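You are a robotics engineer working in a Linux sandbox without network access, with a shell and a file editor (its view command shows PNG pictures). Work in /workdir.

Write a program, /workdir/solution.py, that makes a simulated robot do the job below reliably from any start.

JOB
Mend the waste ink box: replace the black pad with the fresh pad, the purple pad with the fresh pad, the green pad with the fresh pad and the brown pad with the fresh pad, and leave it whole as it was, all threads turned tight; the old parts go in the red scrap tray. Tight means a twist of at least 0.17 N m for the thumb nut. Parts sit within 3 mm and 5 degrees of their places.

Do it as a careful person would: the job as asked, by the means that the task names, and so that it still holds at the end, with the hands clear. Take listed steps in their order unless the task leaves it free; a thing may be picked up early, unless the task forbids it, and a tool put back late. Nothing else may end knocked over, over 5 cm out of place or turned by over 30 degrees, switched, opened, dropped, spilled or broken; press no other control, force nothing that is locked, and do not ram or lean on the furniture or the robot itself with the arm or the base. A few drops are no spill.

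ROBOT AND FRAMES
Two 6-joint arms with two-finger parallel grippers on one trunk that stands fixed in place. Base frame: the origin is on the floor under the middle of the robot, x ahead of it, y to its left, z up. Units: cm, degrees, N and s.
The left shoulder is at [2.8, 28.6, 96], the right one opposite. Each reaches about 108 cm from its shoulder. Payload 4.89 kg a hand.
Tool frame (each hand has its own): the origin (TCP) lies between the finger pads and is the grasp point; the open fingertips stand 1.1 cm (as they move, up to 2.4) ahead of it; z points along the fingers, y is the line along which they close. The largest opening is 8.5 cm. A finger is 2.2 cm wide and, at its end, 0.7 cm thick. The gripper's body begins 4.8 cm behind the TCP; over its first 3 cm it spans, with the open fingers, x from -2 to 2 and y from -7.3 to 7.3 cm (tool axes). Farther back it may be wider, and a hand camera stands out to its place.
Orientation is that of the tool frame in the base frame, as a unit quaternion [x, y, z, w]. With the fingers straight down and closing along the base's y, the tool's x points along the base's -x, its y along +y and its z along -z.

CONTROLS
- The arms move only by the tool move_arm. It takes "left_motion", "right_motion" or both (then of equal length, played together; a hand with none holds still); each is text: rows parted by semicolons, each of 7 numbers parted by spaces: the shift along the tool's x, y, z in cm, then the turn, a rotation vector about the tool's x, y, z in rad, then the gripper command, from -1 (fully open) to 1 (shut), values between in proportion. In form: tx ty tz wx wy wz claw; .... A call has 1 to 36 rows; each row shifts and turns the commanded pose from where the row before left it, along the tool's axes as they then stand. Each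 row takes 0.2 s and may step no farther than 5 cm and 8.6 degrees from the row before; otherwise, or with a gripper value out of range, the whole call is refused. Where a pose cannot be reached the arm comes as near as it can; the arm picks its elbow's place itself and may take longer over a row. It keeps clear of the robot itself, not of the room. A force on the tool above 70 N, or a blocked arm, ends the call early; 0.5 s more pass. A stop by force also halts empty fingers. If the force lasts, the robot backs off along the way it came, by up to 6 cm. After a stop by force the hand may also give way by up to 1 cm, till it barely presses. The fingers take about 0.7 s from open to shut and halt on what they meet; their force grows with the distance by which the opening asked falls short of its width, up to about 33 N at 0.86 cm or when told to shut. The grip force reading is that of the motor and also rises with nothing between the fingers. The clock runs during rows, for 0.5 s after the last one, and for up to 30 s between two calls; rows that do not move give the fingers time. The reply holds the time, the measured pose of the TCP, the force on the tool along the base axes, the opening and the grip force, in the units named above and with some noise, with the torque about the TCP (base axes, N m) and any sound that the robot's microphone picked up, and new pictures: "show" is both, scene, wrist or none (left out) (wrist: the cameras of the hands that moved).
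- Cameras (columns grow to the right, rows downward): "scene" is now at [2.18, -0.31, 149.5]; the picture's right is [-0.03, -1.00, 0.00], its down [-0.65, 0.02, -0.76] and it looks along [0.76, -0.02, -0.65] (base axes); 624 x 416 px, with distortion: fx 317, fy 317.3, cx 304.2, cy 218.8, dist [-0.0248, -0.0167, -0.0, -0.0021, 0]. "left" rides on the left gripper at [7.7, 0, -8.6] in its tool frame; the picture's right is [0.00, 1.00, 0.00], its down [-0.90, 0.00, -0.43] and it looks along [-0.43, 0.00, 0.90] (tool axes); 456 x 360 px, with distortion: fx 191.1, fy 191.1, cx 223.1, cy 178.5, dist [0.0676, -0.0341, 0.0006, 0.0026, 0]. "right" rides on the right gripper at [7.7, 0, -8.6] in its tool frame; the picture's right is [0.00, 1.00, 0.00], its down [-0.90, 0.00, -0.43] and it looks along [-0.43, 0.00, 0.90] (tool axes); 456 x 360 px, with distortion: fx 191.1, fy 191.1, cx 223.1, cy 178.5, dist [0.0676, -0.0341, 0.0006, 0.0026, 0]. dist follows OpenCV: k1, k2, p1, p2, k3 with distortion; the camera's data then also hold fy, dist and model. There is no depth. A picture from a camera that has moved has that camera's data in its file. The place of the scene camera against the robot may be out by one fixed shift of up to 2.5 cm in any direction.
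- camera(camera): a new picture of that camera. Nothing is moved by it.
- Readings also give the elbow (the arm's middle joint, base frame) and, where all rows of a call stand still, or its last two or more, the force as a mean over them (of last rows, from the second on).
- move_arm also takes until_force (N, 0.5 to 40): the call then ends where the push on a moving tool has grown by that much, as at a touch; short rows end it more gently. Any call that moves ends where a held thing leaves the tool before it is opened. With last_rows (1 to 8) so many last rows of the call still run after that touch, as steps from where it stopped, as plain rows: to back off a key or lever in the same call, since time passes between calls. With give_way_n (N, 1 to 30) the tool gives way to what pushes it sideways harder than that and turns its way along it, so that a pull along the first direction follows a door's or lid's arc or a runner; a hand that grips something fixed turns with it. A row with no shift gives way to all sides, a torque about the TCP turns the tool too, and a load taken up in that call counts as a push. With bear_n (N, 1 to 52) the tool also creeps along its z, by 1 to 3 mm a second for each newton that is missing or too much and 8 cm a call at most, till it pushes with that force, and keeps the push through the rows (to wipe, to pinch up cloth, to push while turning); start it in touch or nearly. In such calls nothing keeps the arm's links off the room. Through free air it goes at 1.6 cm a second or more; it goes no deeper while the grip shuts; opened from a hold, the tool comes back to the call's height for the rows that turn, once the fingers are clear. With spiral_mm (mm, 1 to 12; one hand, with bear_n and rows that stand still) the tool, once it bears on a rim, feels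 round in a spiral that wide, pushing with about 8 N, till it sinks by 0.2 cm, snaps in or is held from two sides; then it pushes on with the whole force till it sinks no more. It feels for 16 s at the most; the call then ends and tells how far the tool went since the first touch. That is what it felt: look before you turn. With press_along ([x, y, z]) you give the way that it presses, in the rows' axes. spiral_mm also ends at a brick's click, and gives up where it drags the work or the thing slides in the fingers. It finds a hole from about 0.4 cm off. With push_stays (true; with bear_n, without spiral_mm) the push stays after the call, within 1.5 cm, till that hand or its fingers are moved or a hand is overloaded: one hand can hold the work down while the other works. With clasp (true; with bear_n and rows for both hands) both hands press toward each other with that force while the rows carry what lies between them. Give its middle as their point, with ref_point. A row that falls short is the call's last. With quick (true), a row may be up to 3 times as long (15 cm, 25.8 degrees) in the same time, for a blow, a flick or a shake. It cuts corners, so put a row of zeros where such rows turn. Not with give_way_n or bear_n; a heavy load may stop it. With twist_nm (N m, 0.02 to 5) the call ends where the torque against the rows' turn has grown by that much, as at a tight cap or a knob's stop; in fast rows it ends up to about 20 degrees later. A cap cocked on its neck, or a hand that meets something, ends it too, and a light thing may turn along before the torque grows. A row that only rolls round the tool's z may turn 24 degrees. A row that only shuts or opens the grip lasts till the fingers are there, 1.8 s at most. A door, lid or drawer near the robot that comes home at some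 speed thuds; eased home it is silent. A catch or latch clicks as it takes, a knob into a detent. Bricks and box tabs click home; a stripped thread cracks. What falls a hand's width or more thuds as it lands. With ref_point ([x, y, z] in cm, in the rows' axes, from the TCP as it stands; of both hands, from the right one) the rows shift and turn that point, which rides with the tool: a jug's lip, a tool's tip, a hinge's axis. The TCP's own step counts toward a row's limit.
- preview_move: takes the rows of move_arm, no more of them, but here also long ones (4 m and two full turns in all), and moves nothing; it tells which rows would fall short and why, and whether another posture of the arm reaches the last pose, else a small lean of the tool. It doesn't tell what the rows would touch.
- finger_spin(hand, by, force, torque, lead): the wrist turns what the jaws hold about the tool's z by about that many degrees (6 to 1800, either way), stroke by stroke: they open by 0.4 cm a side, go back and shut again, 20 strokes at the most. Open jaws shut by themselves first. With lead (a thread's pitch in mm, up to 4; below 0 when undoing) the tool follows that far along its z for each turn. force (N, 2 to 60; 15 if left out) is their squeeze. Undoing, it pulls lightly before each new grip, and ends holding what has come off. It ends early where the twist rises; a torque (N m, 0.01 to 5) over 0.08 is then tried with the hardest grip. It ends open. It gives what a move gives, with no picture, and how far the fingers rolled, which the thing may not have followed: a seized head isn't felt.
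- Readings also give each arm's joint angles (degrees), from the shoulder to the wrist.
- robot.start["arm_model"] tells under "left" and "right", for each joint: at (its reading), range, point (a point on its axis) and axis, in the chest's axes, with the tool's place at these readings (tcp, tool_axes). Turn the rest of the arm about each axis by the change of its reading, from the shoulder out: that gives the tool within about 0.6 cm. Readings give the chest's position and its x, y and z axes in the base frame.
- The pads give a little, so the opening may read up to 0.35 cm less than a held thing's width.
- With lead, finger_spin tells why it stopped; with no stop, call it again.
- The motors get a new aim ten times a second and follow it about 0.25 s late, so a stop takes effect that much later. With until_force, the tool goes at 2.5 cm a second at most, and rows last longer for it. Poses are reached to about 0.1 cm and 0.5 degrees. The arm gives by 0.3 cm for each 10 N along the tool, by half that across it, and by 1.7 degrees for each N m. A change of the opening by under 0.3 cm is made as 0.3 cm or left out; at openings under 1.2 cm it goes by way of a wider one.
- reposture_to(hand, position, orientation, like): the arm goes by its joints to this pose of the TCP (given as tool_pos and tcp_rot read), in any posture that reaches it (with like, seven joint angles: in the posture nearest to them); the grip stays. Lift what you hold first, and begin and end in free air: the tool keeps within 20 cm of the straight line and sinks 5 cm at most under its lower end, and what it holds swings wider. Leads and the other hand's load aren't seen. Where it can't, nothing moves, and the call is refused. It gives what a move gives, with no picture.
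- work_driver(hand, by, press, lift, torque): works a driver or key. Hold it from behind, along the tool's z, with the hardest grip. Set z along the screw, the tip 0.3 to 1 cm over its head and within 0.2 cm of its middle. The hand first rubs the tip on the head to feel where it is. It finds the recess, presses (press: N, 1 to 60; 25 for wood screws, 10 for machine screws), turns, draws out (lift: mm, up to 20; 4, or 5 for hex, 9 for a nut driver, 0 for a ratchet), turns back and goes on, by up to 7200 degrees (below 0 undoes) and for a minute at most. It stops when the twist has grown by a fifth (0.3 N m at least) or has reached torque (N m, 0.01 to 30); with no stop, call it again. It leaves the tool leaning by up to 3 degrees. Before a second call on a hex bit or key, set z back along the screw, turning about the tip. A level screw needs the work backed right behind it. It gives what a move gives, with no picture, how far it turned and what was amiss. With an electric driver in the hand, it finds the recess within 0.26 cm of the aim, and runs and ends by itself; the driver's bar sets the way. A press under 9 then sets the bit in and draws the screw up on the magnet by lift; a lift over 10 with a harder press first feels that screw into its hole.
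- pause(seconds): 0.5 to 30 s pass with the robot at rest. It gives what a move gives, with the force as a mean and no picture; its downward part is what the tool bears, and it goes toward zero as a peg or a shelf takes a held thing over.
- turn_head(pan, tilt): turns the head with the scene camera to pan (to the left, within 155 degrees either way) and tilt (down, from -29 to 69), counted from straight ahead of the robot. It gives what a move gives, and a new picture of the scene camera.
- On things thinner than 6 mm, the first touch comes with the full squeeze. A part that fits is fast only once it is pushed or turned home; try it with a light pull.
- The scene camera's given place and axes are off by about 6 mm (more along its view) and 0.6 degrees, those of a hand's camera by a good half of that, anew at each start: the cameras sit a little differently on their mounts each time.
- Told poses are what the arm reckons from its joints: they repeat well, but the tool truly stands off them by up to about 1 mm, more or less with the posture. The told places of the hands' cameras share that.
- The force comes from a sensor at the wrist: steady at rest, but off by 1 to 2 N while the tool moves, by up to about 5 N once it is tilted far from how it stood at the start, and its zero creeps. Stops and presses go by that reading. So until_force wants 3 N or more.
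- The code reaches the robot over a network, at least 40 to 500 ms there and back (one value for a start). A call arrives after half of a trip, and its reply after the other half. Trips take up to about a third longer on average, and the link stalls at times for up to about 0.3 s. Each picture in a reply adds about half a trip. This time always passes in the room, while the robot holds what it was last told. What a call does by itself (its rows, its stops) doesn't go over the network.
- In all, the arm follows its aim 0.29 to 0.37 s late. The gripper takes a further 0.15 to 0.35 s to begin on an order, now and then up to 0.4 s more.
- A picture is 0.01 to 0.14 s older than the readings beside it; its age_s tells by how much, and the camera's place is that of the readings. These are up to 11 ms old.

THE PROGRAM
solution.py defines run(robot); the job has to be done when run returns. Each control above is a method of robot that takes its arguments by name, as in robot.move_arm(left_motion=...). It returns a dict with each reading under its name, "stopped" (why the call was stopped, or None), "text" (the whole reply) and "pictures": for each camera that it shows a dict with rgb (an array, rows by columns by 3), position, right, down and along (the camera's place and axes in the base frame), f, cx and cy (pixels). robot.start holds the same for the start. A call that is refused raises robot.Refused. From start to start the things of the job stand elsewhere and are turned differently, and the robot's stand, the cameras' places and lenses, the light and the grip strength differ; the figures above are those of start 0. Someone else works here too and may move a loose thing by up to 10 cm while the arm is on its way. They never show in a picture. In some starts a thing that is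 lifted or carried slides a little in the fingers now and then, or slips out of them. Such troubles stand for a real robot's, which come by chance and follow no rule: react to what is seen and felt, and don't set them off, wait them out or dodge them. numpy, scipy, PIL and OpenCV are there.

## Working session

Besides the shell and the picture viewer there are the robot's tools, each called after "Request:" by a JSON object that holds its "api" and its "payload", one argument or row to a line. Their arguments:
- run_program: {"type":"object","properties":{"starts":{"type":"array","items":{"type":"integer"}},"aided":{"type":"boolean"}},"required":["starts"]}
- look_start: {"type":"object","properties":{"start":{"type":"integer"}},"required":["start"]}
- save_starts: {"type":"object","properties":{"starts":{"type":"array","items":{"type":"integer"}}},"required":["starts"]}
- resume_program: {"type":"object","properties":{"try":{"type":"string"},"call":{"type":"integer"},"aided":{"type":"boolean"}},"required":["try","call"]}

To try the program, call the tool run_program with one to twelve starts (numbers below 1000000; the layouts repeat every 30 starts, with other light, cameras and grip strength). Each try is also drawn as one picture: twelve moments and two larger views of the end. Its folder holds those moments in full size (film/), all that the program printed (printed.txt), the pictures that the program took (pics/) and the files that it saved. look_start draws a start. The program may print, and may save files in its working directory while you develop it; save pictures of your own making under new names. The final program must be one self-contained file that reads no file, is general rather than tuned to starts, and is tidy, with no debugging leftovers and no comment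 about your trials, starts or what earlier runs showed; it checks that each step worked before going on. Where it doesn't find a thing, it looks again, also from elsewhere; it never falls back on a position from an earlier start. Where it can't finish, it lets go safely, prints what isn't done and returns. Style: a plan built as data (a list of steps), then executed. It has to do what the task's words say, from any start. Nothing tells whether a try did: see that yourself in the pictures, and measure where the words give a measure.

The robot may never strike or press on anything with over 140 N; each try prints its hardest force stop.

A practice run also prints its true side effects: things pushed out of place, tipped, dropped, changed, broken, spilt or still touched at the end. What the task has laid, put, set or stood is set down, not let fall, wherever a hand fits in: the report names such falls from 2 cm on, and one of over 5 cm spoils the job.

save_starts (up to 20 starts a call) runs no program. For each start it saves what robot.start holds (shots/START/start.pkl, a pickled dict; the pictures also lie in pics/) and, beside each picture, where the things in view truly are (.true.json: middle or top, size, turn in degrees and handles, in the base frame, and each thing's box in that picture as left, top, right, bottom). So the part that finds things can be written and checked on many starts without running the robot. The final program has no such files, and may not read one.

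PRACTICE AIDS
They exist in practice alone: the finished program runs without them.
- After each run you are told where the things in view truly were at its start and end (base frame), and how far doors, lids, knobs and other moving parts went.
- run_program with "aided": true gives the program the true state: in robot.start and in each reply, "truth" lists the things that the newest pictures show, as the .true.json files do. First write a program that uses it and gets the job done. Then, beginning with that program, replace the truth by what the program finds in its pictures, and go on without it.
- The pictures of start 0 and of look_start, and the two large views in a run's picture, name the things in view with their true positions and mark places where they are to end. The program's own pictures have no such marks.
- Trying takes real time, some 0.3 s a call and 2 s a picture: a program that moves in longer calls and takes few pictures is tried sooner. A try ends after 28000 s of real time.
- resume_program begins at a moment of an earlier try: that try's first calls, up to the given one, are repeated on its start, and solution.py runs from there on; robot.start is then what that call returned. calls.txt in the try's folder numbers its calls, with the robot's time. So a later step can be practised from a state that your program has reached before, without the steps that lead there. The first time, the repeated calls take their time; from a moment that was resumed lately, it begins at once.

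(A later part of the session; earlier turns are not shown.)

View /workdir/tmp/a.png

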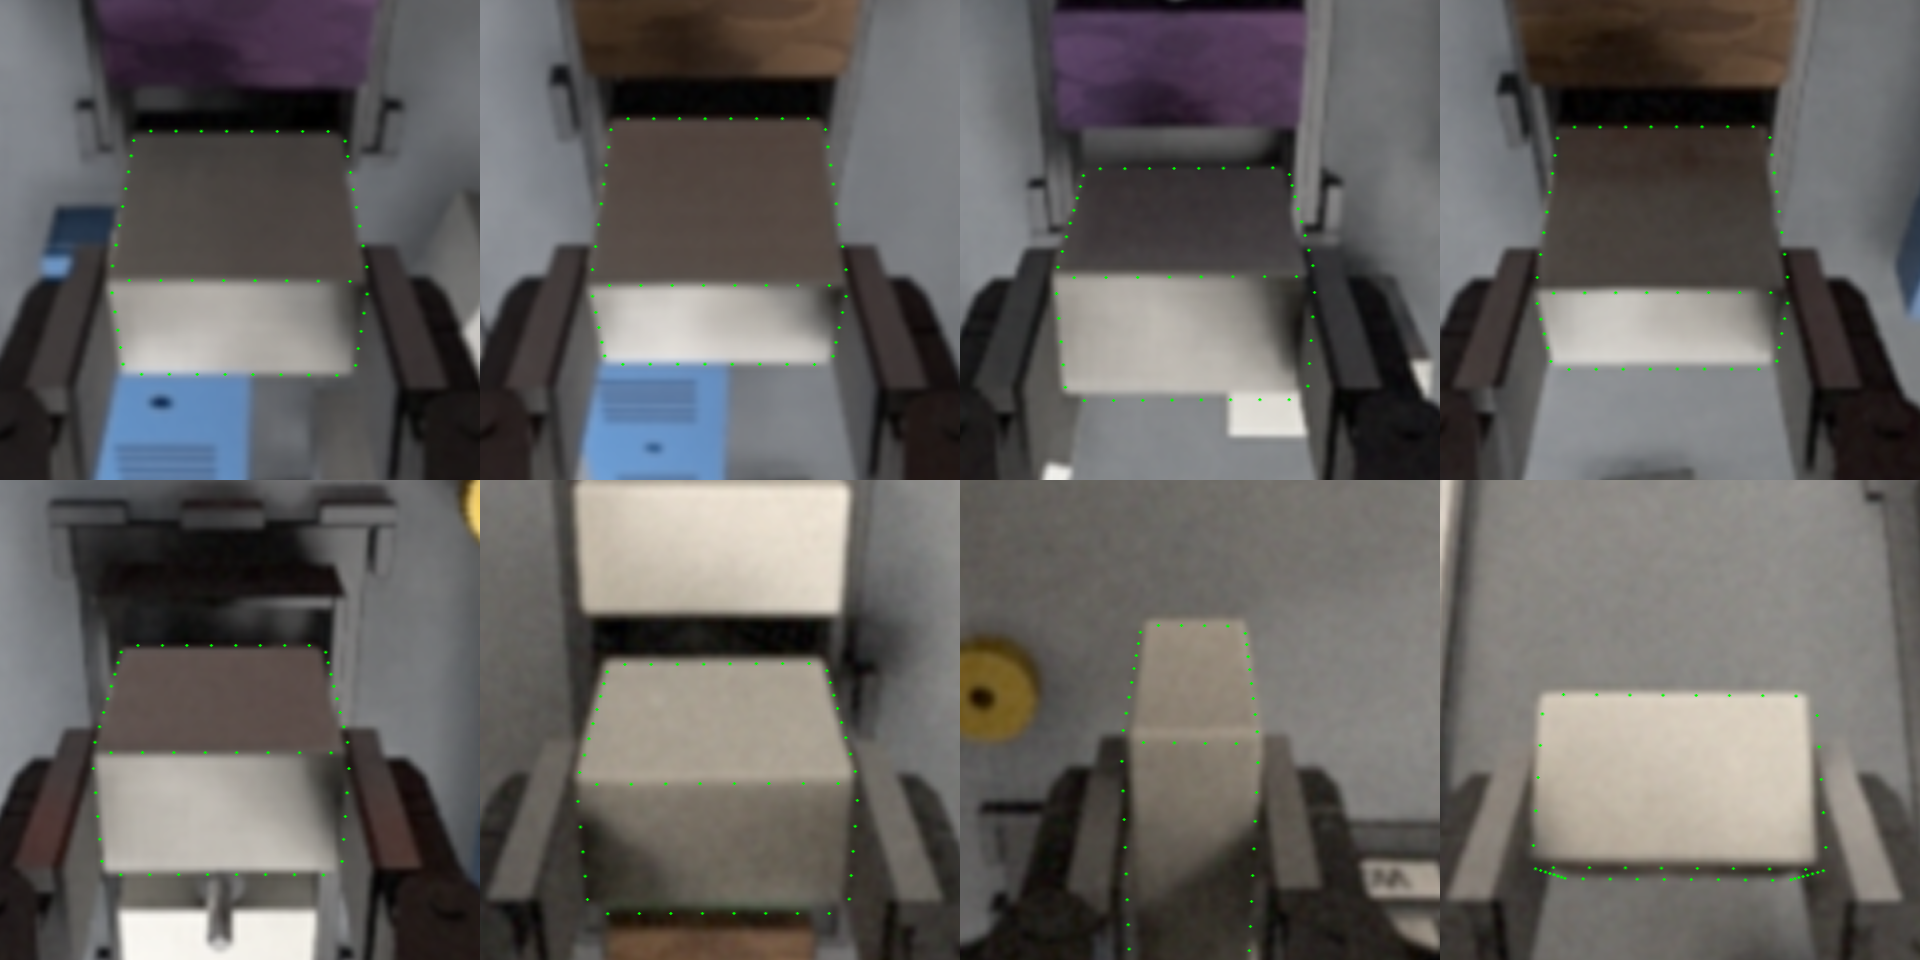

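```bash
cd /workdir && ls && wc -l src/*.py && cat src/a_geom.py src/b_shapes.py
```

```text
build.py
clean.py
devlib.py
ds.py
ev.py
ev2.py
ev3.py
ev4.py
ev5.py
ev6.py
ev7.py
evp.py
exp.py
fixes.pkl
head.py
holds.py
lay.py
mock.py
mont.py
pics
rp.py
runs
shots
solution.py
spy.py
src
src_010
start0
t1.py
t2.py
t3.py
t4.py
t5.py
tmp
vt.py
  113 src/a_geom.py
  114 src/b_shapes.py
  217 src/c_vision.py
  142 src/d_things.py
   37 src/e_calib.py
  111 src/f_arm.py
  207 src/g_bench.py
  410 src/h_job.py
   34 src/i_plan.py
 1385 total
"""Mends the waste ink box: nut and cover off, four pads exchanged, cover and nut on again."""

import itertools
from collections import namedtuple
from dataclasses import dataclass
from functools import lru_cache

import cv2
import numpy as np
from scipy.optimize import least_squares
from scipy.spatial.transform import Rotation

# ------------------------------------------------------------------ geometry
# Poses are 4 x 4 matrices (or stacks of them); lengths in cm, angles in degrees.

UP = np.array([0.0, 0.0, 1.0])
FINGERS_DOWN = np.diag([-1.0, 1.0, -1.0, 1.0])


def shift(x=0.0, y=0.0, z=0.0):
    x, y, z = np.broadcast_arrays(x, y, z)
    pose = np.tile(np.eye(4), x.shape + (1, 1))
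    pose[..., :3, 3] = np.stack([x, y, z], -1)
    return pose


def turn(axis, degrees):
    """A turn about axis 0, 1 or 2."""
    angle = np.radians(np.asarray(degrees, float))
    pose = np.tile(np.eye(4), angle.shape + (1, 1))
    i, j = (axis + 1) % 3, (axis + 2) % 3
    pose[..., i, i] = pose[..., j, j] = np.cos(angle)
    pose[..., j, i] = np.sin(angle)
    pose[..., i, j] = -np.sin(angle)
    return pose


def nudge(six):
    """The pose given by a shift and a rotation vector in radians."""
    pose = shift(*six[:3])
    pose[:3, :3] = cv2.Rodrigues(np.array(six[3:], float))[0]
    return pose


def inverse(pose):
    back = np.array(pose, float)
    back[..., :3, :3] = np.swapaxes(pose[..., :3, :3], -1, -2)
    back[..., :3, 3] = -np.einsum("...ij,...j->...i", back[..., :3, :3], pose[..., :3, 3])
    return back


def carry(pose, points):
    """Points (n x 3) of the pose's frame, in the frame that the pose is given in."""
    return points @ np.swapaxes(pose[..., :3, :3], -1, -2) + pose[..., None, :3, 3]


def place_of(pose):
    return pose[..., :3, 3]


def raised(pose, height):
    return shift(z=height) @ pose


def gap(a, b):
    return np.linalg.norm(place_of(a) - place_of(b), axis=-1)


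def angle_between(a, b):
    trace = np.einsum("...ij,...ij->...", a[..., :3, :3], b[..., :3, :3])
    return np.degrees(np.arccos(np.clip((trace - 1) / 2, -1, 1)))


def tool_pose(point, yaw=0.0, tilt=0.0):
    """Fingers down at a point, turned by yaw, then leant away from the camera's side by tilt."""
    return shift(*np.moveaxis(np.asarray(point, float), -1, 0)) @ turn(2, yaw) @ turn(1, -np.asarray(tilt)) @ FINGERS_DOWN


def yaw_of(tool):
    """The tool's turn about the vertical, whatever its lean."""
    m = tool @ FINGERS_DOWN
    return np.degrees(np.arctan2(m[..., 1, 0] - m[..., 0, 1], m[..., 0, 0] + m[..., 1, 1]))


def blend(start, end, shares):
    """Tool poses on the way from start to end; the yaw never wraps round behind the wrist."""
    shares = np.asarray(shares, float)[:, None]
    yaws = np.array([yaw_of(start), yaw_of(end)])
    leans = Rotation.from_matrix((np.stack([start, end]) @ FINGERS_DOWN @ turn(2, -yaws))[:, :3, :3]).as_rotvec()
    poses = shift(*(place_of(start) * (1 - shares) + place_of(end) * shares).T)
    poses[:, :3, :3] = Rotation.from_rotvec(leans[0] * (1 - shares) + leans[1] * shares).as_matrix()
    return poses @ turn(2, yaws[0] + (yaws[1] - yaws[0]) * shares[:, 0]) @ FINGERS_DOWN


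def line(start, end, stride, degrees=8.0):
    """Evenly spaced tool poses after start, up to end."""
    swing = max(abs(yaw_of(end) - yaw_of(start)), angle_between(start, end))
    count = max(1, int(np.ceil(max(gap(start, end) / stride, swing / degrees))))
    while True:
        poses = blend(start, end, np.arange(count + 1) / count)
        if angle_between(poses[:-1], poses[1:]).max() <= degrees + 0.01:
            return poses[1:]
        count += 1


def ramp(value, low, high):
    return np.clip((value - low) / (high - low), 0.0, 1.0)


def grid(*axes):
    """All combinations of the values, one flat array for each axis."""
    return [a.ravel() for a in np.meshgrid(*axes, indexing="ij")]

# -------------------------------------------------------------------- shapes

class Block:
    """A solid block that is in the way of sight, and of hands, which keep a margin from it."""

    def __init__(self, pose, size, margin=0.15):
        self.back, self.half, self.margin = inverse(pose), np.asarray(size, float) / 2, margin
        extent = np.abs(pose[:3, :3]) @ self.half
        self.low, self.high = place_of(pose) - extent, place_of(pose) + extent

    def distance(self, points):
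        over = np.abs(points @ self.back[:3, :3].T + self.back[:3, 3]) - self.half
        return np.linalg.norm(np.maximum(over, 0), axis=-1) + np.minimum(over.max(-1), 0)

    def hides(self, eye, points):
        """Whether the block lies between the eye and each point."""
        start = self.back[:3, :3] @ eye + self.back[:3, 3]
        way = (points - eye) @ self.back[:3, :3].T + 1e-9
        near, far = (-self.half - start) / way, (self.half - start) / way
        enter, leave = np.minimum(near, far).max(-1), np.maximum(near, far).min(-1)
        return (enter < leave) & (enter > 0) & (enter < 1 - 0.15 / np.linalg.norm(way, axis=-1))


def room(points, blocks, enough=3.0):
    """For each set of points (sets x points x 3), the least room beyond the blocks' margins."""
    least = np.full(len(points), enough)
    low, high = points.min(0) - enough, points.max(0) + enough
    for block in blocks:
        near = ((low < block.high) & (high > block.low)).all(1)
        if near.any():
            least = np.minimum(least, block.distance(points[:, near]).min(1) - block.margin)
    return least


def skin(low, high, spacing):
    """Points on the surface of a block given by two opposite corners."""
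    axes = [np.linspace(a, b, max(2, int(np.ceil(abs(b - a) / spacing)) + 1)) for a, b in zip(low, high)]
    points = np.stack(grid(*axes), -1)
    return points[(np.isclose(points, low) | np.isclose(points, high)).any(1)]


class Shape:
    """What a thing looks like: points on its edges, with the faces that meet there, and on its faces."""

    def __init__(self, size, edges, faces):
        self.size = np.array(size, float)
        self.points, self.along, self.side_a, self.side_b = (np.array(part, float) for part in zip(*edges))
        self.spots, self.normals = (np.array(part, float) for part in zip(*faces))

    def edges(self):
        return self.points, self.along, self.side_a, self.side_b


def ring(radius, height, count, rim):
    """Edge points of a circle on an end face: its rim, or a hole in it."""
    face = UP * np.sign(height)
    for angle in np.arange(count) * 2 * np.pi / count:
        out = np.array([np.cos(angle), np.sin(angle), 0.0])
        yield out * radius + UP * height, np.cross(UP, out), face, out if rim else face


def cuboid(size, spacing, corner=0.3, hole=None):
    half, axes, edges, faces = np.array(size) / 2, np.eye(3), [], []
    for i, j, k in ((0, 1, 2), (1, 2, 0), (2, 0, 1)):
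        reach = half[i] - min(corner, half[i] / 3)
        for a, b, t in itertools.product((-1, 1), (-1, 1), np.linspace(-reach, reach, max(2, round(size[i] / spacing)))):
            edges.append((axes[i] * t + (a * axes[j] + b * axes[k]) * half, axes[i], a * axes[j], b * axes[k]))
        for a, u, v in itertools.product((-1, 1), (-0.7, -0.25, 0.25, 0.7), (-0.7, 0.0, 0.7)):
            faces.append(((a * axes[k] + u * axes[i] + v * axes[j]) * half, a * axes[k]))
    if hole:
        edges += ring(hole, half[2], 8, rim=False)
    return Shape(size, edges, faces)


def disc(size, count, hole):
    radius, half = size[0] / 2, size[2] / 2
    edges = [edge for z in (-half, half) for edge in (*ring(radius, z, count, True), *ring(hole, z, count // 3, False))]
    faces = [(point, face) for z in (-half, half) for point, _, face, _ in ring(0.65 * radius, z, 8, False)]
    faces += [(point - UP * half, out) for point, _, _, out in ring(radius, half, 12, True)]
    return Shape(size, edges, faces)


# ----------------------------------------------------------------- the hand
# Sizes in the tool's frame.

WIDEST = 8.5
FINGER_HALF = 1.1


def fingertip(opening):
    """How far the fingertips stand ahead of the TCP: they swing on links of 5.68 cm."""
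    return np.sqrt(5.68 ** 2 - (opening / 2 - 0.55) ** 2) - 3.21


def hand_parts(opening):
    """Opposite corners of the blocks that make up the fingers and the palm."""
    tip, inner = fingertip(opening), opening / 2
    parts = [((-0.9, -4.0, -7.8), (0.9, 4.0, -4.8))]
    for side in (-1, 1):
        parts += [((-FINGER_HALF, side * inner, tip - 3.8), (FINGER_HALF, side * (inner + 0.75), tip)),
                  ((-1.3, side * inner, tip - 5.5), (1.3, side * (inner + 1.9), tip - 3.5)),
                  ((-1.8, side * inner, -7.8), (1.8, side * (inner / 3 + 5.9), tip - 5.5))]
    return parts


@lru_cache(maxsize=None)
def hand_skin(*openings):
    """Points on the fingers at these openings, and on the palm, the wrist and the camera."""
    points = [skin(low, high, 0.8 if high[0] == FINGER_HALF else 2.2) for opening in openings for low, high in hand_parts(opening)]
    points.append(skin((6.2, -1.6, -10.8), (9.8, 1.6, -7.6), 1.8))
    points += [[point for point, *_ in ring(4.8, z, 10, False)] for z in (-8.0, -11.0, -15.0, -20.0)]
    return np.unique(np.vstack(points), axis=0)
```

```bash
cd /workdir && cat src/c_vision.py
```

```text
# -------------------------------------------------------------------- vision

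def sample(image, pixels):
    """The image's values at pixels of any shape, interpolated."""
    flat = np.ascontiguousarray(pixels, np.float32).reshape(-1, 2)
    count = len(flat)
    rows = np.resize(flat, (count // 4096 + 1, min(count + 1, 4096), 2))
    values = cv2.remap(image, rows, None, cv2.INTER_LINEAR, borderMode=cv2.BORDER_REPLICATE)
    return values.reshape((-1,) + image.shape[2:])[:count].reshape(pixels.shape[:-1] + image.shape[2:])


class Mount:
    """What carries a camera: where the box stands by its readings, and how the camera sits off its told place."""

    def __init__(self):
        self.frame, self.fix = np.eye(4), np.eye(4)


class View:
    """A picture, with its camera's place and the fingers that hide part of it."""

    def __init__(self, picture, mount, tool=None, opening=WIDEST):
        self.told = shift(*picture["position"])
        self.told[:3, :3] = np.stack([picture["right"], picture["down"], picture["along"]], 1)
        self.mount = mount
        self.focal = np.array([picture["f"], picture.get("fy", picture["f"])])
        self.centre = np.array([picture["cx"], picture["cy"]])
        self.lens = np.array(picture.get("dist", np.zeros(5)), float)
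        self.rgb = cv2.GaussianBlur(np.asarray(picture["rgb"], np.float32), (0, 0), 0.7)
        self.extent = np.array(self.rgb.shape[1::-1])
        self.grey, self.tints = np.full(3, np.median(self.rgb)), {}
        dx, dy = (cv2.Sobel(self.rgb, cv2.CV_32F, a, b, scale=1 / 8) for a, b in ((1, 0), (0, 1)))
        self.slope_x, self.slope_y = dx, dy
        xx, xy, yy = (dx * dx).mean(2), (dx * dy).mean(2), (dy * dy).mean(2)
        self.grain = max(0.5, float(np.sqrt(np.percentile(xx + yy, 40))))
        self.lines = np.dstack([xx - yy, 2 * xy]) / (xx + yy + (1.0 + 1.5 * self.grain) ** 2)[..., None]
        self.clear = np.ones(self.rgb.shape[:2], np.float32)
        self.clear[:3] = self.clear[-3:] = self.clear[:, :3] = self.clear[:, -3:] = 0
        if tool is not None:
            for low, high in hand_parts(opening):
                outline = self.project(carry(inverse(self.pose) @ tool, skin(low, high, 1.0)))
                outline = outline[outline[:, 0] > -999]
                if len(outline) > 2:
                    cv2.fillConvexPoly(self.clear, cv2.convexHull(outline.round().astype(np.int32)), 0)
            self.clear = cv2.erode(self.clear, np.ones((5, 5)))

    @property
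    def pose(self):
        return inverse(self.mount.frame) @ self.told @ self.mount.fix

    def project(self, points):
        """Pixels of points in the camera's frame; far outside for what the lens doesn't take in."""
        k1, k2, p1, p2, k3 = self.lens
        depth = np.maximum(points[..., 2], 1e-3)
        x, y = points[..., 0] / depth, points[..., 1] / depth
        r2 = np.minimum(x * x + y * y, 99.0)
        gain = 1 + r2 * (k1 + r2 * (k2 + r2 * k3))
        bent = np.stack([x * gain + 2 * p1 * x * y + p2 * (r2 + 2 * x * x),
                         y * gain + 2 * p2 * x * y + p1 * (r2 + 2 * y * y)], -1)
        taken = r2 < 1.25 * ((self.extent / 2 / self.focal) ** 2).sum()
        return np.where(taken[..., None], bent * self.focal + self.centre, -1000.0)

    def pixels(self, points):
        back = inverse(self.pose)
        return self.project(points @ back[:3, :3].T + back[:3, 3])

    def shows(self, points, blocks=()):
        """Whether points lie in the picture, with neither fingers nor blocks before them."""
        seen = sample(self.clear, self.pixels(points)) > 0.9
        for block in blocks:
            seen &= ~block.hides(place_of(self.pose), points)
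        return seen

    def balance(self, points):
        """Takes the colour at these points, on the grey board, as the measure for all others."""
        colours = sample(self.rgb, self.pixels(points))[self.shows(points)]
        dull = colours[np.ptp(colours, axis=1) < 0.3 * colours.max(1) + 4]
        if len(dull) > 10:
            self.grey = np.median(dull, 0) + 1

    def tint(self, colour):
        """Two maps from 0 to 1: how well each pixel shows the named colour, and whether it lies next to it."""
        if colour not in self.tints:
            shade = max(1.0, 0.42 * np.percentile(self.rgb, 95) / self.grey.mean())     # a board in shadow is no measure for black
            grey = self.grey * (shade if colour == "black" else 1.0)
            shown = COLOURS[colour](*np.moveaxis(np.log((self.rgb + 6) / (grey + 6)), -1, 0)).astype(np.float32)
            self.tints[colour] = shown, ramp(cv2.dilate(cv2.blur(shown, (2, 2)), np.ones((5, 5))), 0.05, 0.4)
        return self.tints[colour]

    def likeness(self, colour, pixels):
        return sample(self.tint(colour)[0], pixels)

    def adjoins(self, colour, pixels):
        return 0.3 + 0.7 * sample(self.tint(colour)[1], pixels)

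    def facing_edges(self, shape, poses, blocks):
        """Edge points of the shape at these poses, their directions, and whether they are turned to the camera and in view."""
        turned = np.swapaxes(poses[..., :3, :3], -1, -2)
        points = carry(poses, shape.points)
        sight = carry(inverse(poses), place_of(self.pose)[None]) - shape.points
        facing = np.maximum((sight * shape.side_a).sum(-1), (sight * shape.side_b).sum(-1)) > 0
        return points, shape.along @ turned, facing, facing & self.shows(points, blocks)

    def across(self, points, along):
        """Pixels of edge points, and the unit vectors across the edges in the picture."""
        pixels = self.pixels(points)
        run = self.pixels(points + 0.05 * along) - pixels
        return pixels, np.stack([-run[..., 1], run[..., 0]], -1) / (np.linalg.norm(run, axis=-1, keepdims=True) + 1e-9)

    def outline_match(self, shape, colour, poses, blocks=()):
        """For each pose, how well the picture's lines run along the shape's edges."""
        points, along, facing, seen = self.facing_edges(shape, poses, blocks)
        pixels, normal = self.across(points, along)
        lines = sample(self.lines, pixels)
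        agree = lines[..., 0] * (normal[..., 0] ** 2 - normal[..., 1] ** 2) + lines[..., 1] * 2 * normal.prod(-1)
        return (agree * self.adjoins(colour, pixels) * seen).sum(-1) / (0.6 * seen.sum(-1) + 0.4 * facing.sum(-1) + 1e-9)

    def colour_match(self, shape, colour, poses, blocks=()):
        """For each pose, how well the faces in view show the colour; those on top count most."""
        points = carry(poses, shape.spots)
        normals = shape.normals @ np.swapaxes(poses[..., :3, :3], -1, -2)
        sight = place_of(self.pose) - points
        weight = np.maximum((sight * normals).sum(-1) / np.linalg.norm(sight, axis=-1), 0)
        weight = weight * self.shows(points, blocks) * (0.3 + np.maximum(normals[..., 2], 0))
        return (weight * self.likeness(colour, self.pixels(points))).sum(-1) / (weight.sum(-1) + 1e-3)

    def nearest_edges(self, pixels, normal, reach):
        """How far along the normals the picture's edges lie, and how surely (0 where there is none)."""
        steps = np.arange(-reach - 1.0, reach + 1.01, 0.25)
        run = np.stack([normal[:, 1], -normal[:, 0]], -1)
        at = (pixels[:, None, None] + steps[:, None, None] * normal[:, None, None]
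              + np.array([-1.3, 0.0, 1.3])[:, None] * run[:, None, None])
        slope = (sample(self.slope_x, at) * normal[:, 0, None, None, None]
                 + sample(self.slope_y, at) * normal[:, 1, None, None, None]).mean(2)
        strength = cv2.GaussianBlur(np.sqrt((slope ** 2).mean(-1)), (9, 1), 1.6)
        before, here, after = strength[:, :-2], strength[:, 1:-1], strength[:, 2:]
        sure = here ** 2 / (here ** 2 + (0.8 + 1.2 * self.grain) ** 2)
        merit = (sure * here ** 0.3 * np.exp(-(steps[1:-1] / reach) ** 2)
                 * (here >= before) * (here > after) * (np.abs(steps[1:-1]) <= reach))
        pick = np.arange(len(pixels)), merit.argmax(1)
        bend = np.minimum(before[pick] - 2 * here[pick] + after[pick], -1e-6)
        offset = steps[1:-1][pick[1]] + 0.25 * np.clip(0.5 * (before[pick] - after[pick]) / bend, -0.5, 0.5)
        return offset, sure[pick] * (merit[pick] > 0)

    def merit(self, shape, colour, pose, blocks=()):
        """How well the picture bears a pose out, from 0 to 1: edges in all directions, with the colour beside and between them."""
        points, along, facing, seen = self.facing_edges(shape, pose, blocks)
        if seen.sum() < 8:
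            return 0.0
        pixels, normal = self.across(points[seen], along[seen])
        offset, sure = self.nearest_edges(pixels, normal, 1.5)
        met = sure * np.exp(-(offset / 1.1) ** 2) * self.adjoins(colour, pixels)
        worst = np.linalg.eigvals(np.linalg.solve(normal.T @ normal + np.eye(2), normal.T @ (met[:, None] * normal))).real.min()
        hue = self.colour_match(shape, colour, pose, blocks)
        return (met.mean() + worst) / 2 * (0.4 + 0.6 * ramp(hue, 0.05, 0.5)) * (0.5 + 0.5 * ramp(seen.sum() / facing.sum(), 0.15, 0.6))


# Each takes the logarithms of red, green and blue against those of the board.
COLOURS = {
    "white": lambda r, g, b: ramp(g, -0.15, 0.4) * ramp(r - g, 0.35, 0.2) * ramp(g - b, 0.55, 0.35) * ramp(b - r, 0.25, 0.1),
    "blue": lambda r, g, b: ramp(b - r, 0.2, 0.5),
    "yellow": lambda r, g, b: ramp(g - b, 0.3, 0.6) * ramp(r - g, -0.25, -0.05) * ramp(r - g, 0.8, 0.6),
    "red": lambda r, g, b: ramp(r - g, 0.55, 0.85),
    "black": lambda r, g, b: ramp(g, -0.15, -0.45) * ramp(np.abs(r - g) + np.abs(b - g), 0.4, 0.2),
    "purple": lambda r, g, b: ramp(np.minimum(r, b) - g, 0.1, 0.3),
    "green": lambda r, g, b: ramp(g - np.maximum(r, b), 0.08, 0.25),
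    "brown": lambda r, g, b: ramp(r - g, 0.15, 0.3) * ramp(g - b, 0.1, 0.25) * ramp(r - g, 0.85, 0.6),
}


def fit_edges(scene, doubt, reaches, first=None):
    """Finds the numbers that lay shapes best on the edges in pictures.

    scene(numbers) lists (view, shape, pose, blocks); doubt is each number's likely distance from 0.
    Returns the numbers and the share of the edges in view that were met."""
    numbers = np.zeros(len(doubt)) if first is None else first
    met = 0.0
    for reach in reaches:
        aims = []
        for view, shape, pose, blocks in scene(numbers):
            points, along, _, seen = view.facing_edges(shape, pose, blocks)
            pixels, normal = view.across(points[seen], along[seen])
            offset, sure = view.nearest_edges(pixels, normal, reach) if seen.any() else (np.zeros(0), np.zeros(0))
            aims.append((shape.points[seen], pixels + offset[:, None] * normal, normal, sure))

        def misses(trial):
            return np.concatenate([((view.pixels(carry(pose, points)) - edge) * normal).sum(-1)
                                   for (view, _, pose, _), (points, edge, normal, _) in zip(scene(trial), aims)])

        sure = np.concatenate([aim[3] for aim in aims])
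        if len(sure) < 8:
            return numbers, 0.0
        miss = misses(numbers)
        slopes = np.stack([(misses(numbers + step) - miss) / step.sum() for step in np.diag(doubt) * 0.01], 1)
        change = np.zeros(len(doubt))
        for width in (reach, reach / 2, reach / 3, reach / 4):
            weight = sure / (1 + ((miss + slopes @ change) / width) ** 2) / 0.8 ** 2
            change = -np.linalg.solve(slopes.T @ (weight[:, None] * slopes) + np.diag(1 / np.square(doubt)),
                                      slopes.T @ (weight * miss) + numbers / np.square(doubt))
        numbers = numbers + change
        met = float((sure * np.exp(-((miss + slopes @ change) / 0.9) ** 2)).mean())
    return numbers, met


def settle(view, shape, pose, doubt, blocks=(), frame=None):
    """Refines a pose from a picture. doubt is in cm and degrees along the frame's axes, about the thing's middle."""
    pivot = np.eye(4) if frame is None else frame.copy()
    pivot[:3, 3] = place_of(pose)
    rest = inverse(pivot) @ pose
    doubt = np.array(doubt) * np.repeat([1.0, np.pi / 180], 3)
    free = np.eye(6)[:, doubt > 0]

    def scene(numbers):
        return [(view, shape, pivot @ nudge(free @ numbers) @ rest, blocks)]

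    return scene(fit_edges(scene, doubt[doubt > 0], (4.0, 3.0, 2.0, 1.5))[0])[0][2]
```

```bash
cd /workdir && cat src/d_things.py src/e_calib.py
```

```text
# ------------------------------------------------------------------- the kit
# Work is done in the box's frame: its origin lies on the board under the stud, x points away from
# the robot and y along the box.

BENCH_HEIGHT = 74.6                      # a first guess for the board's face; it is measured by touch
BOARD_LOW, BOARD_HIGH = np.array([-15.5, -30.5]), np.array([8.5, 30.5])
RIM_HEIGHT = 2.6
STUD_TOP = 6.1
TRAY_FLOOR = 0.4
BAYS = shift(0, [-5.35, -2.2, 2.2, 5.35], 2.3)
COVER_SEAT = shift(0, 0, 3.65)
NUT_SEAT = shift(0, 0, 5.4)
PITCH = 0.1
THREAD_START = 0.65                      # how far above its seat the nut meets the thread
UPRIGHT, ON_FLANK, ON_END = np.eye(4), turn(0, 90), turn(1, 90)
HALF_TURNS = np.array([UPRIGHT, turn(2, 180), turn(0, 180), turn(1, 180)])
LIES = np.concatenate([turn(0, [0, 90, 180, 270]), turn(1, [90, 270])])

BOARD = Block(shift(0, 0, -5), (200, 200, 10))
BACKDROP = [Block(shift(9.2, 0, 0) @ turn(1, 15.6) @ shift(10, 0, 0), (20, 200, 200), 0.8),     # the leaning leaflet
            Block(shift(23, -60, 0), (20, 82, 80), 0.5), Block(shift(23, 63, 0), (20, 82, 80), 0.5)]
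FITTINGS = [Block(shift(0, 0, RIM_HEIGHT / 2), (5.8, 14, RIM_HEIGHT)),
            Block(shift(0, 0, 0.45), (8.8, 17.4, 0.9)),
            Block(shift(0, 0, STUD_TOP / 2), (0.5, 0.5, STUD_TOP), 0.1),
            *[Block(shift(x, 0, 0.45), (0.5, 62, 0.9)) for x in (BOARD_LOW[0] - 0.25, BOARD_HIGH[0] + 0.25)],
            *[Block(shift(-3.5, y, 0.45), (25, 0.5, 0.9)) for y in (BOARD_LOW[1] - 0.25, BOARD_HIGH[1] + 0.25)]]


def board_points(spacing):
    return np.stack(grid(*[np.arange(low, high, spacing) for low, high in zip(BOARD_LOW, BOARD_HIGH)], [0.0]), -1)


class Kind:
    """A sort of thing: its size and looks, how it can lie, which turns leave it the same, and how it is gripped."""

    def __init__(self, size, shape, spacing, rests=(UPRIGHT,), leans=(), twins=(UPRIGHT,), bites=(), squeeze=0.6):
        self.size, self.rests, self.leans, self.twins = np.array(size), rests, leans, np.array(twins)
        self.bites, self.squeeze = bites, squeeze
        self.fine, self.coarse = shape(size, spacing), shape(size, 2.5 * spacing)
        self.skin = skin(-self.size / 2, self.size / 2, 0.85)

    def height(self, pose):
        return np.abs(pose[..., 2, :3]) @ self.size


SLANTS = np.arange(15.0, 76.0, 15.0)
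PAD = Kind((5.0, 2.5, 3.8), cuboid, 0.35, (UPRIGHT, ON_FLANK, ON_END), [*turn(0, SLANTS), *turn(1, SLANTS), *turn(0, SLANTS) @ ON_END],
           HALF_TURNS, bites=(2.1, 1.35), squeeze=1.2)
COVER = Kind((5.8, 14.0, 2.1), lambda size, spacing: cuboid(size, spacing, 0.5, hole=0.36), 0.5,
             leans=[*turn(0, [8, 16, 24]), *turn(1, [10, 20, 30, 40])], bites=(1.7,))
NUT = Kind((2.4, 2.4, 1.4), lambda size, spacing: disc(size, round(13 / spacing ** 0.5), hole=0.28), 0.3, (UPRIGHT, ON_FLANK),
           turn(0, SLANTS), [turn(2, yaw) @ flip for flip in HALF_TURNS[::2] for yaw in range(0, 360, 30)], bites=(1.13,))
TRAY = Kind((19.0, 15.0, 2.8), lambda size, spacing: cuboid(np.subtract(size, (0.2, 0.2, 0.4)), spacing, 1.8), 1.0)


@dataclass(eq=False)
class Thing:
    name: str
    kind: Kind
    colour: str
    pose: np.ndarray = None              # where it was last known to be
    lost: bool = True
    held: bool = False

    def in_box(self):
        return not self.lost and not self.held and (np.abs(place_of(self.pose)[:2]) < (2.0, 6.5)).all()

    def sits(self, seat, within=0.28, degrees=4.5):
        return (not self.lost and not self.held and gap(self.pose, seat) < within
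                and angle_between(self.pose, seat @ self.kind.twins).min() < degrees)

    def lie(self):
        """The turn that has the same side up as the thing."""
        return LIES[(LIES[:, 2, :3] @ self.pose[2, :3]).argmax()]

    def blocks(self):
        if self.kind is not TRAY:
            return [Block(self.pose, self.kind.size, 0.1 if self.in_box() else 0.3)]
        length, width, height = TRAY.size
        return [Block(self.pose @ shift(z=(TRAY_FLOOR - height) / 2), (length, width, TRAY_FLOOR), 0.1),
                *[Block(self.pose @ shift(x=side * (length - 0.9) / 2), (0.9, width, height), 0.3) for side in (-1, 1)],
                *[Block(self.pose @ shift(y=side * (width - 0.9) / 2), (length, 0.9, height), 0.3) for side in (-1, 1)]]


# ------------------------------------------------------------ finding things

def best_apart(poses, scores, count, apart):
    """The best poses, leaving out near copies of better ones."""
    chosen, scores = [], np.array(scores, float)
    while len(chosen) < count and len(scores) and scores.max() > -np.inf:
        best = poses[scores.argmax()]
        chosen.append(best)
        alike = np.abs((poses[:, :3, :3] * best[:3, :3]).sum(1)).min(1) > 0.9
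        scores[alike & (gap(poses, best) < apart)] = -np.inf
    return chosen


def judge(view, kind, colour, pose, doubt, blocks=(), frame=None):
    """Refines a pose and tells, from 0 to 1, how well the picture bears it out."""
    pose = settle(view, kind.fine, pose, doubt, blocks, frame)
    return view.merit(kind.fine, colour, pose, blocks), pose


def resting_poses(view, kind, colour, floor, rests, yaws, blocks=()):
    """The poses in which a thing could rest on these floor points, as far as the picture shows its colour there."""
    poses = []
    around = np.array([[1, 0, 0], [-1, 0, 0], [0, 1, 0], [0, -1, 0]]) * kind.size[:2].min() * 0.3
    for rest in rests:
        height = kind.height(rest)
        tops = floor[:, None] + UP * height * 0.9 + around
        shown = (view.likeness(colour, view.pixels(tops)) * view.shows(tops, blocks)).mean(1)
        spots = floor[shown > 0.24] + UP * height / 2
        turns = turn(2, [0.0] if kind is NUT and rest is UPRIGHT else yaws) @ rest
        poses.append((shift(*spots.T)[:, None] @ turns).reshape(-1, 4, 4))
    return np.concatenate(poses)


def sightings(view, kind, colour, poses, doubt, blocks=(), count=1):
    """Tries the poses on a picture and refines the likeliest. Returns (merit, pose), the best first."""
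    if not len(poses):
        return []
    batches = np.array_split(poses, len(poses) // 4000 + 1)
    rough = np.concatenate([view.outline_match(kind.coarse, colour, batch) for batch in batches])
    poses = poses[np.argsort(-rough)[:800 * count]]
    scores = view.outline_match(kind.coarse, colour, poses, blocks) + 0.4 * view.colour_match(kind.coarse, colour, poses, blocks)
    found = [judge(view, kind, colour, pose, doubt, blocks) for pose in best_apart(poses, scores, 2 + 4 * count, 0.8)]
    return sorted(found, key=lambda sighting: -sighting[0])


def box_guesses(view):
    """Rough frames for the shut box from the head's picture, the likeliest first."""
    frames = shift(*grid(np.arange(40.0, 105.0, 0.4), np.arange(-50.0, 50.0, 0.4), [BENCH_HEIGHT]))
    tops = carry(frames, np.array([[0, -3.5, 4.7], [0, 3.5, 4.7]]))
    frames = frames[(view.shows(tops) * view.likeness("blue", view.pixels(tops))).min(1) > 0.4]
    frames = (frames[:, None] @ turn(2, np.arange(-30.0, 31.0, 10.0))).reshape(-1, 4, 4)
    if not len(frames):
        return []
    covers = frames @ COVER_SEAT
    scores = (view.outline_match(COVER.coarse, "blue", covers) + view.colour_match(COVER.coarse, "blue", covers)
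              + 0.5 * view.colour_match(NUT.coarse, "yellow", frames @ NUT_SEAT))
    return best_apart(frames[scores > 1.15], scores[scores > 1.15], 2, 8.0)


def calibrate(views, mount, height_known):
    """Finds together the box's frame and how the camera truly sits on the hand, from views of the shut box.

    Both go into the mount. Returns the share of the edges that were met."""
    doubt = np.array([2, 2, 1e-3 if height_known else 1, 0.05, 0.1, 0.1, 0.5, 0.5, 0.7, 0.007, 0.007, 0.007])
    corners, guess = skin(-COVER.size / 2, COVER.size / 2, 99), mount.frame

    def adopt(numbers):
        mount.frame, mount.fix = guess @ nudge([*numbers[:3], 0, 0, numbers[3]]), nudge(numbers[6:])
        return shift(*numbers[4:6]) @ COVER_SEAT

    # First each view by itself, as the camera may be off by more than edges can be followed.
    seen = []
    for view in views:
        frames = shift(*grid(*[np.arange(-1.8, 1.81, 0.3)] * 3))
        scores = (view.outline_match(COVER.coarse, "blue", frames @ COVER_SEAT)
                  + view.outline_match(NUT.coarse, "yellow", frames @ NUT_SEAT))
        _, pose = max((judge(view, COVER, "blue", frame @ COVER_SEAT, (0.5, 0.5, 0.5, 0.5, 0.5, 3))
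                       for frame in best_apart(frames, scores, 4, 0.5)), key=lambda sighting: sighting[0])
        seen.append(carry(inverse(view.pose) @ pose, corners))

    def gaps(numbers):
        cover = adopt(numbers)
        misses = [(carry(inverse(view.pose) @ cover, corners) - points) / 0.3 for view, points in zip(views, seen)]
        return np.concatenate([np.ravel(misses), numbers / doubt])

    def scene(numbers):
        cover = adopt(numbers)
        return ([(view, COVER.fine, cover, [Block(NUT_SEAT, NUT.size + 0.2)]) for view in views]
                + [(view, NUT.fine, NUT_SEAT, []) for view in views])

    first = least_squares(gaps, np.zeros(len(doubt)), x_scale=doubt, loss="soft_l1").x
    numbers, met = fit_edges(scene, doubt, (3.0, 2.0, 1.5, 1.5), first)
    adopt(numbers)
    return met
```

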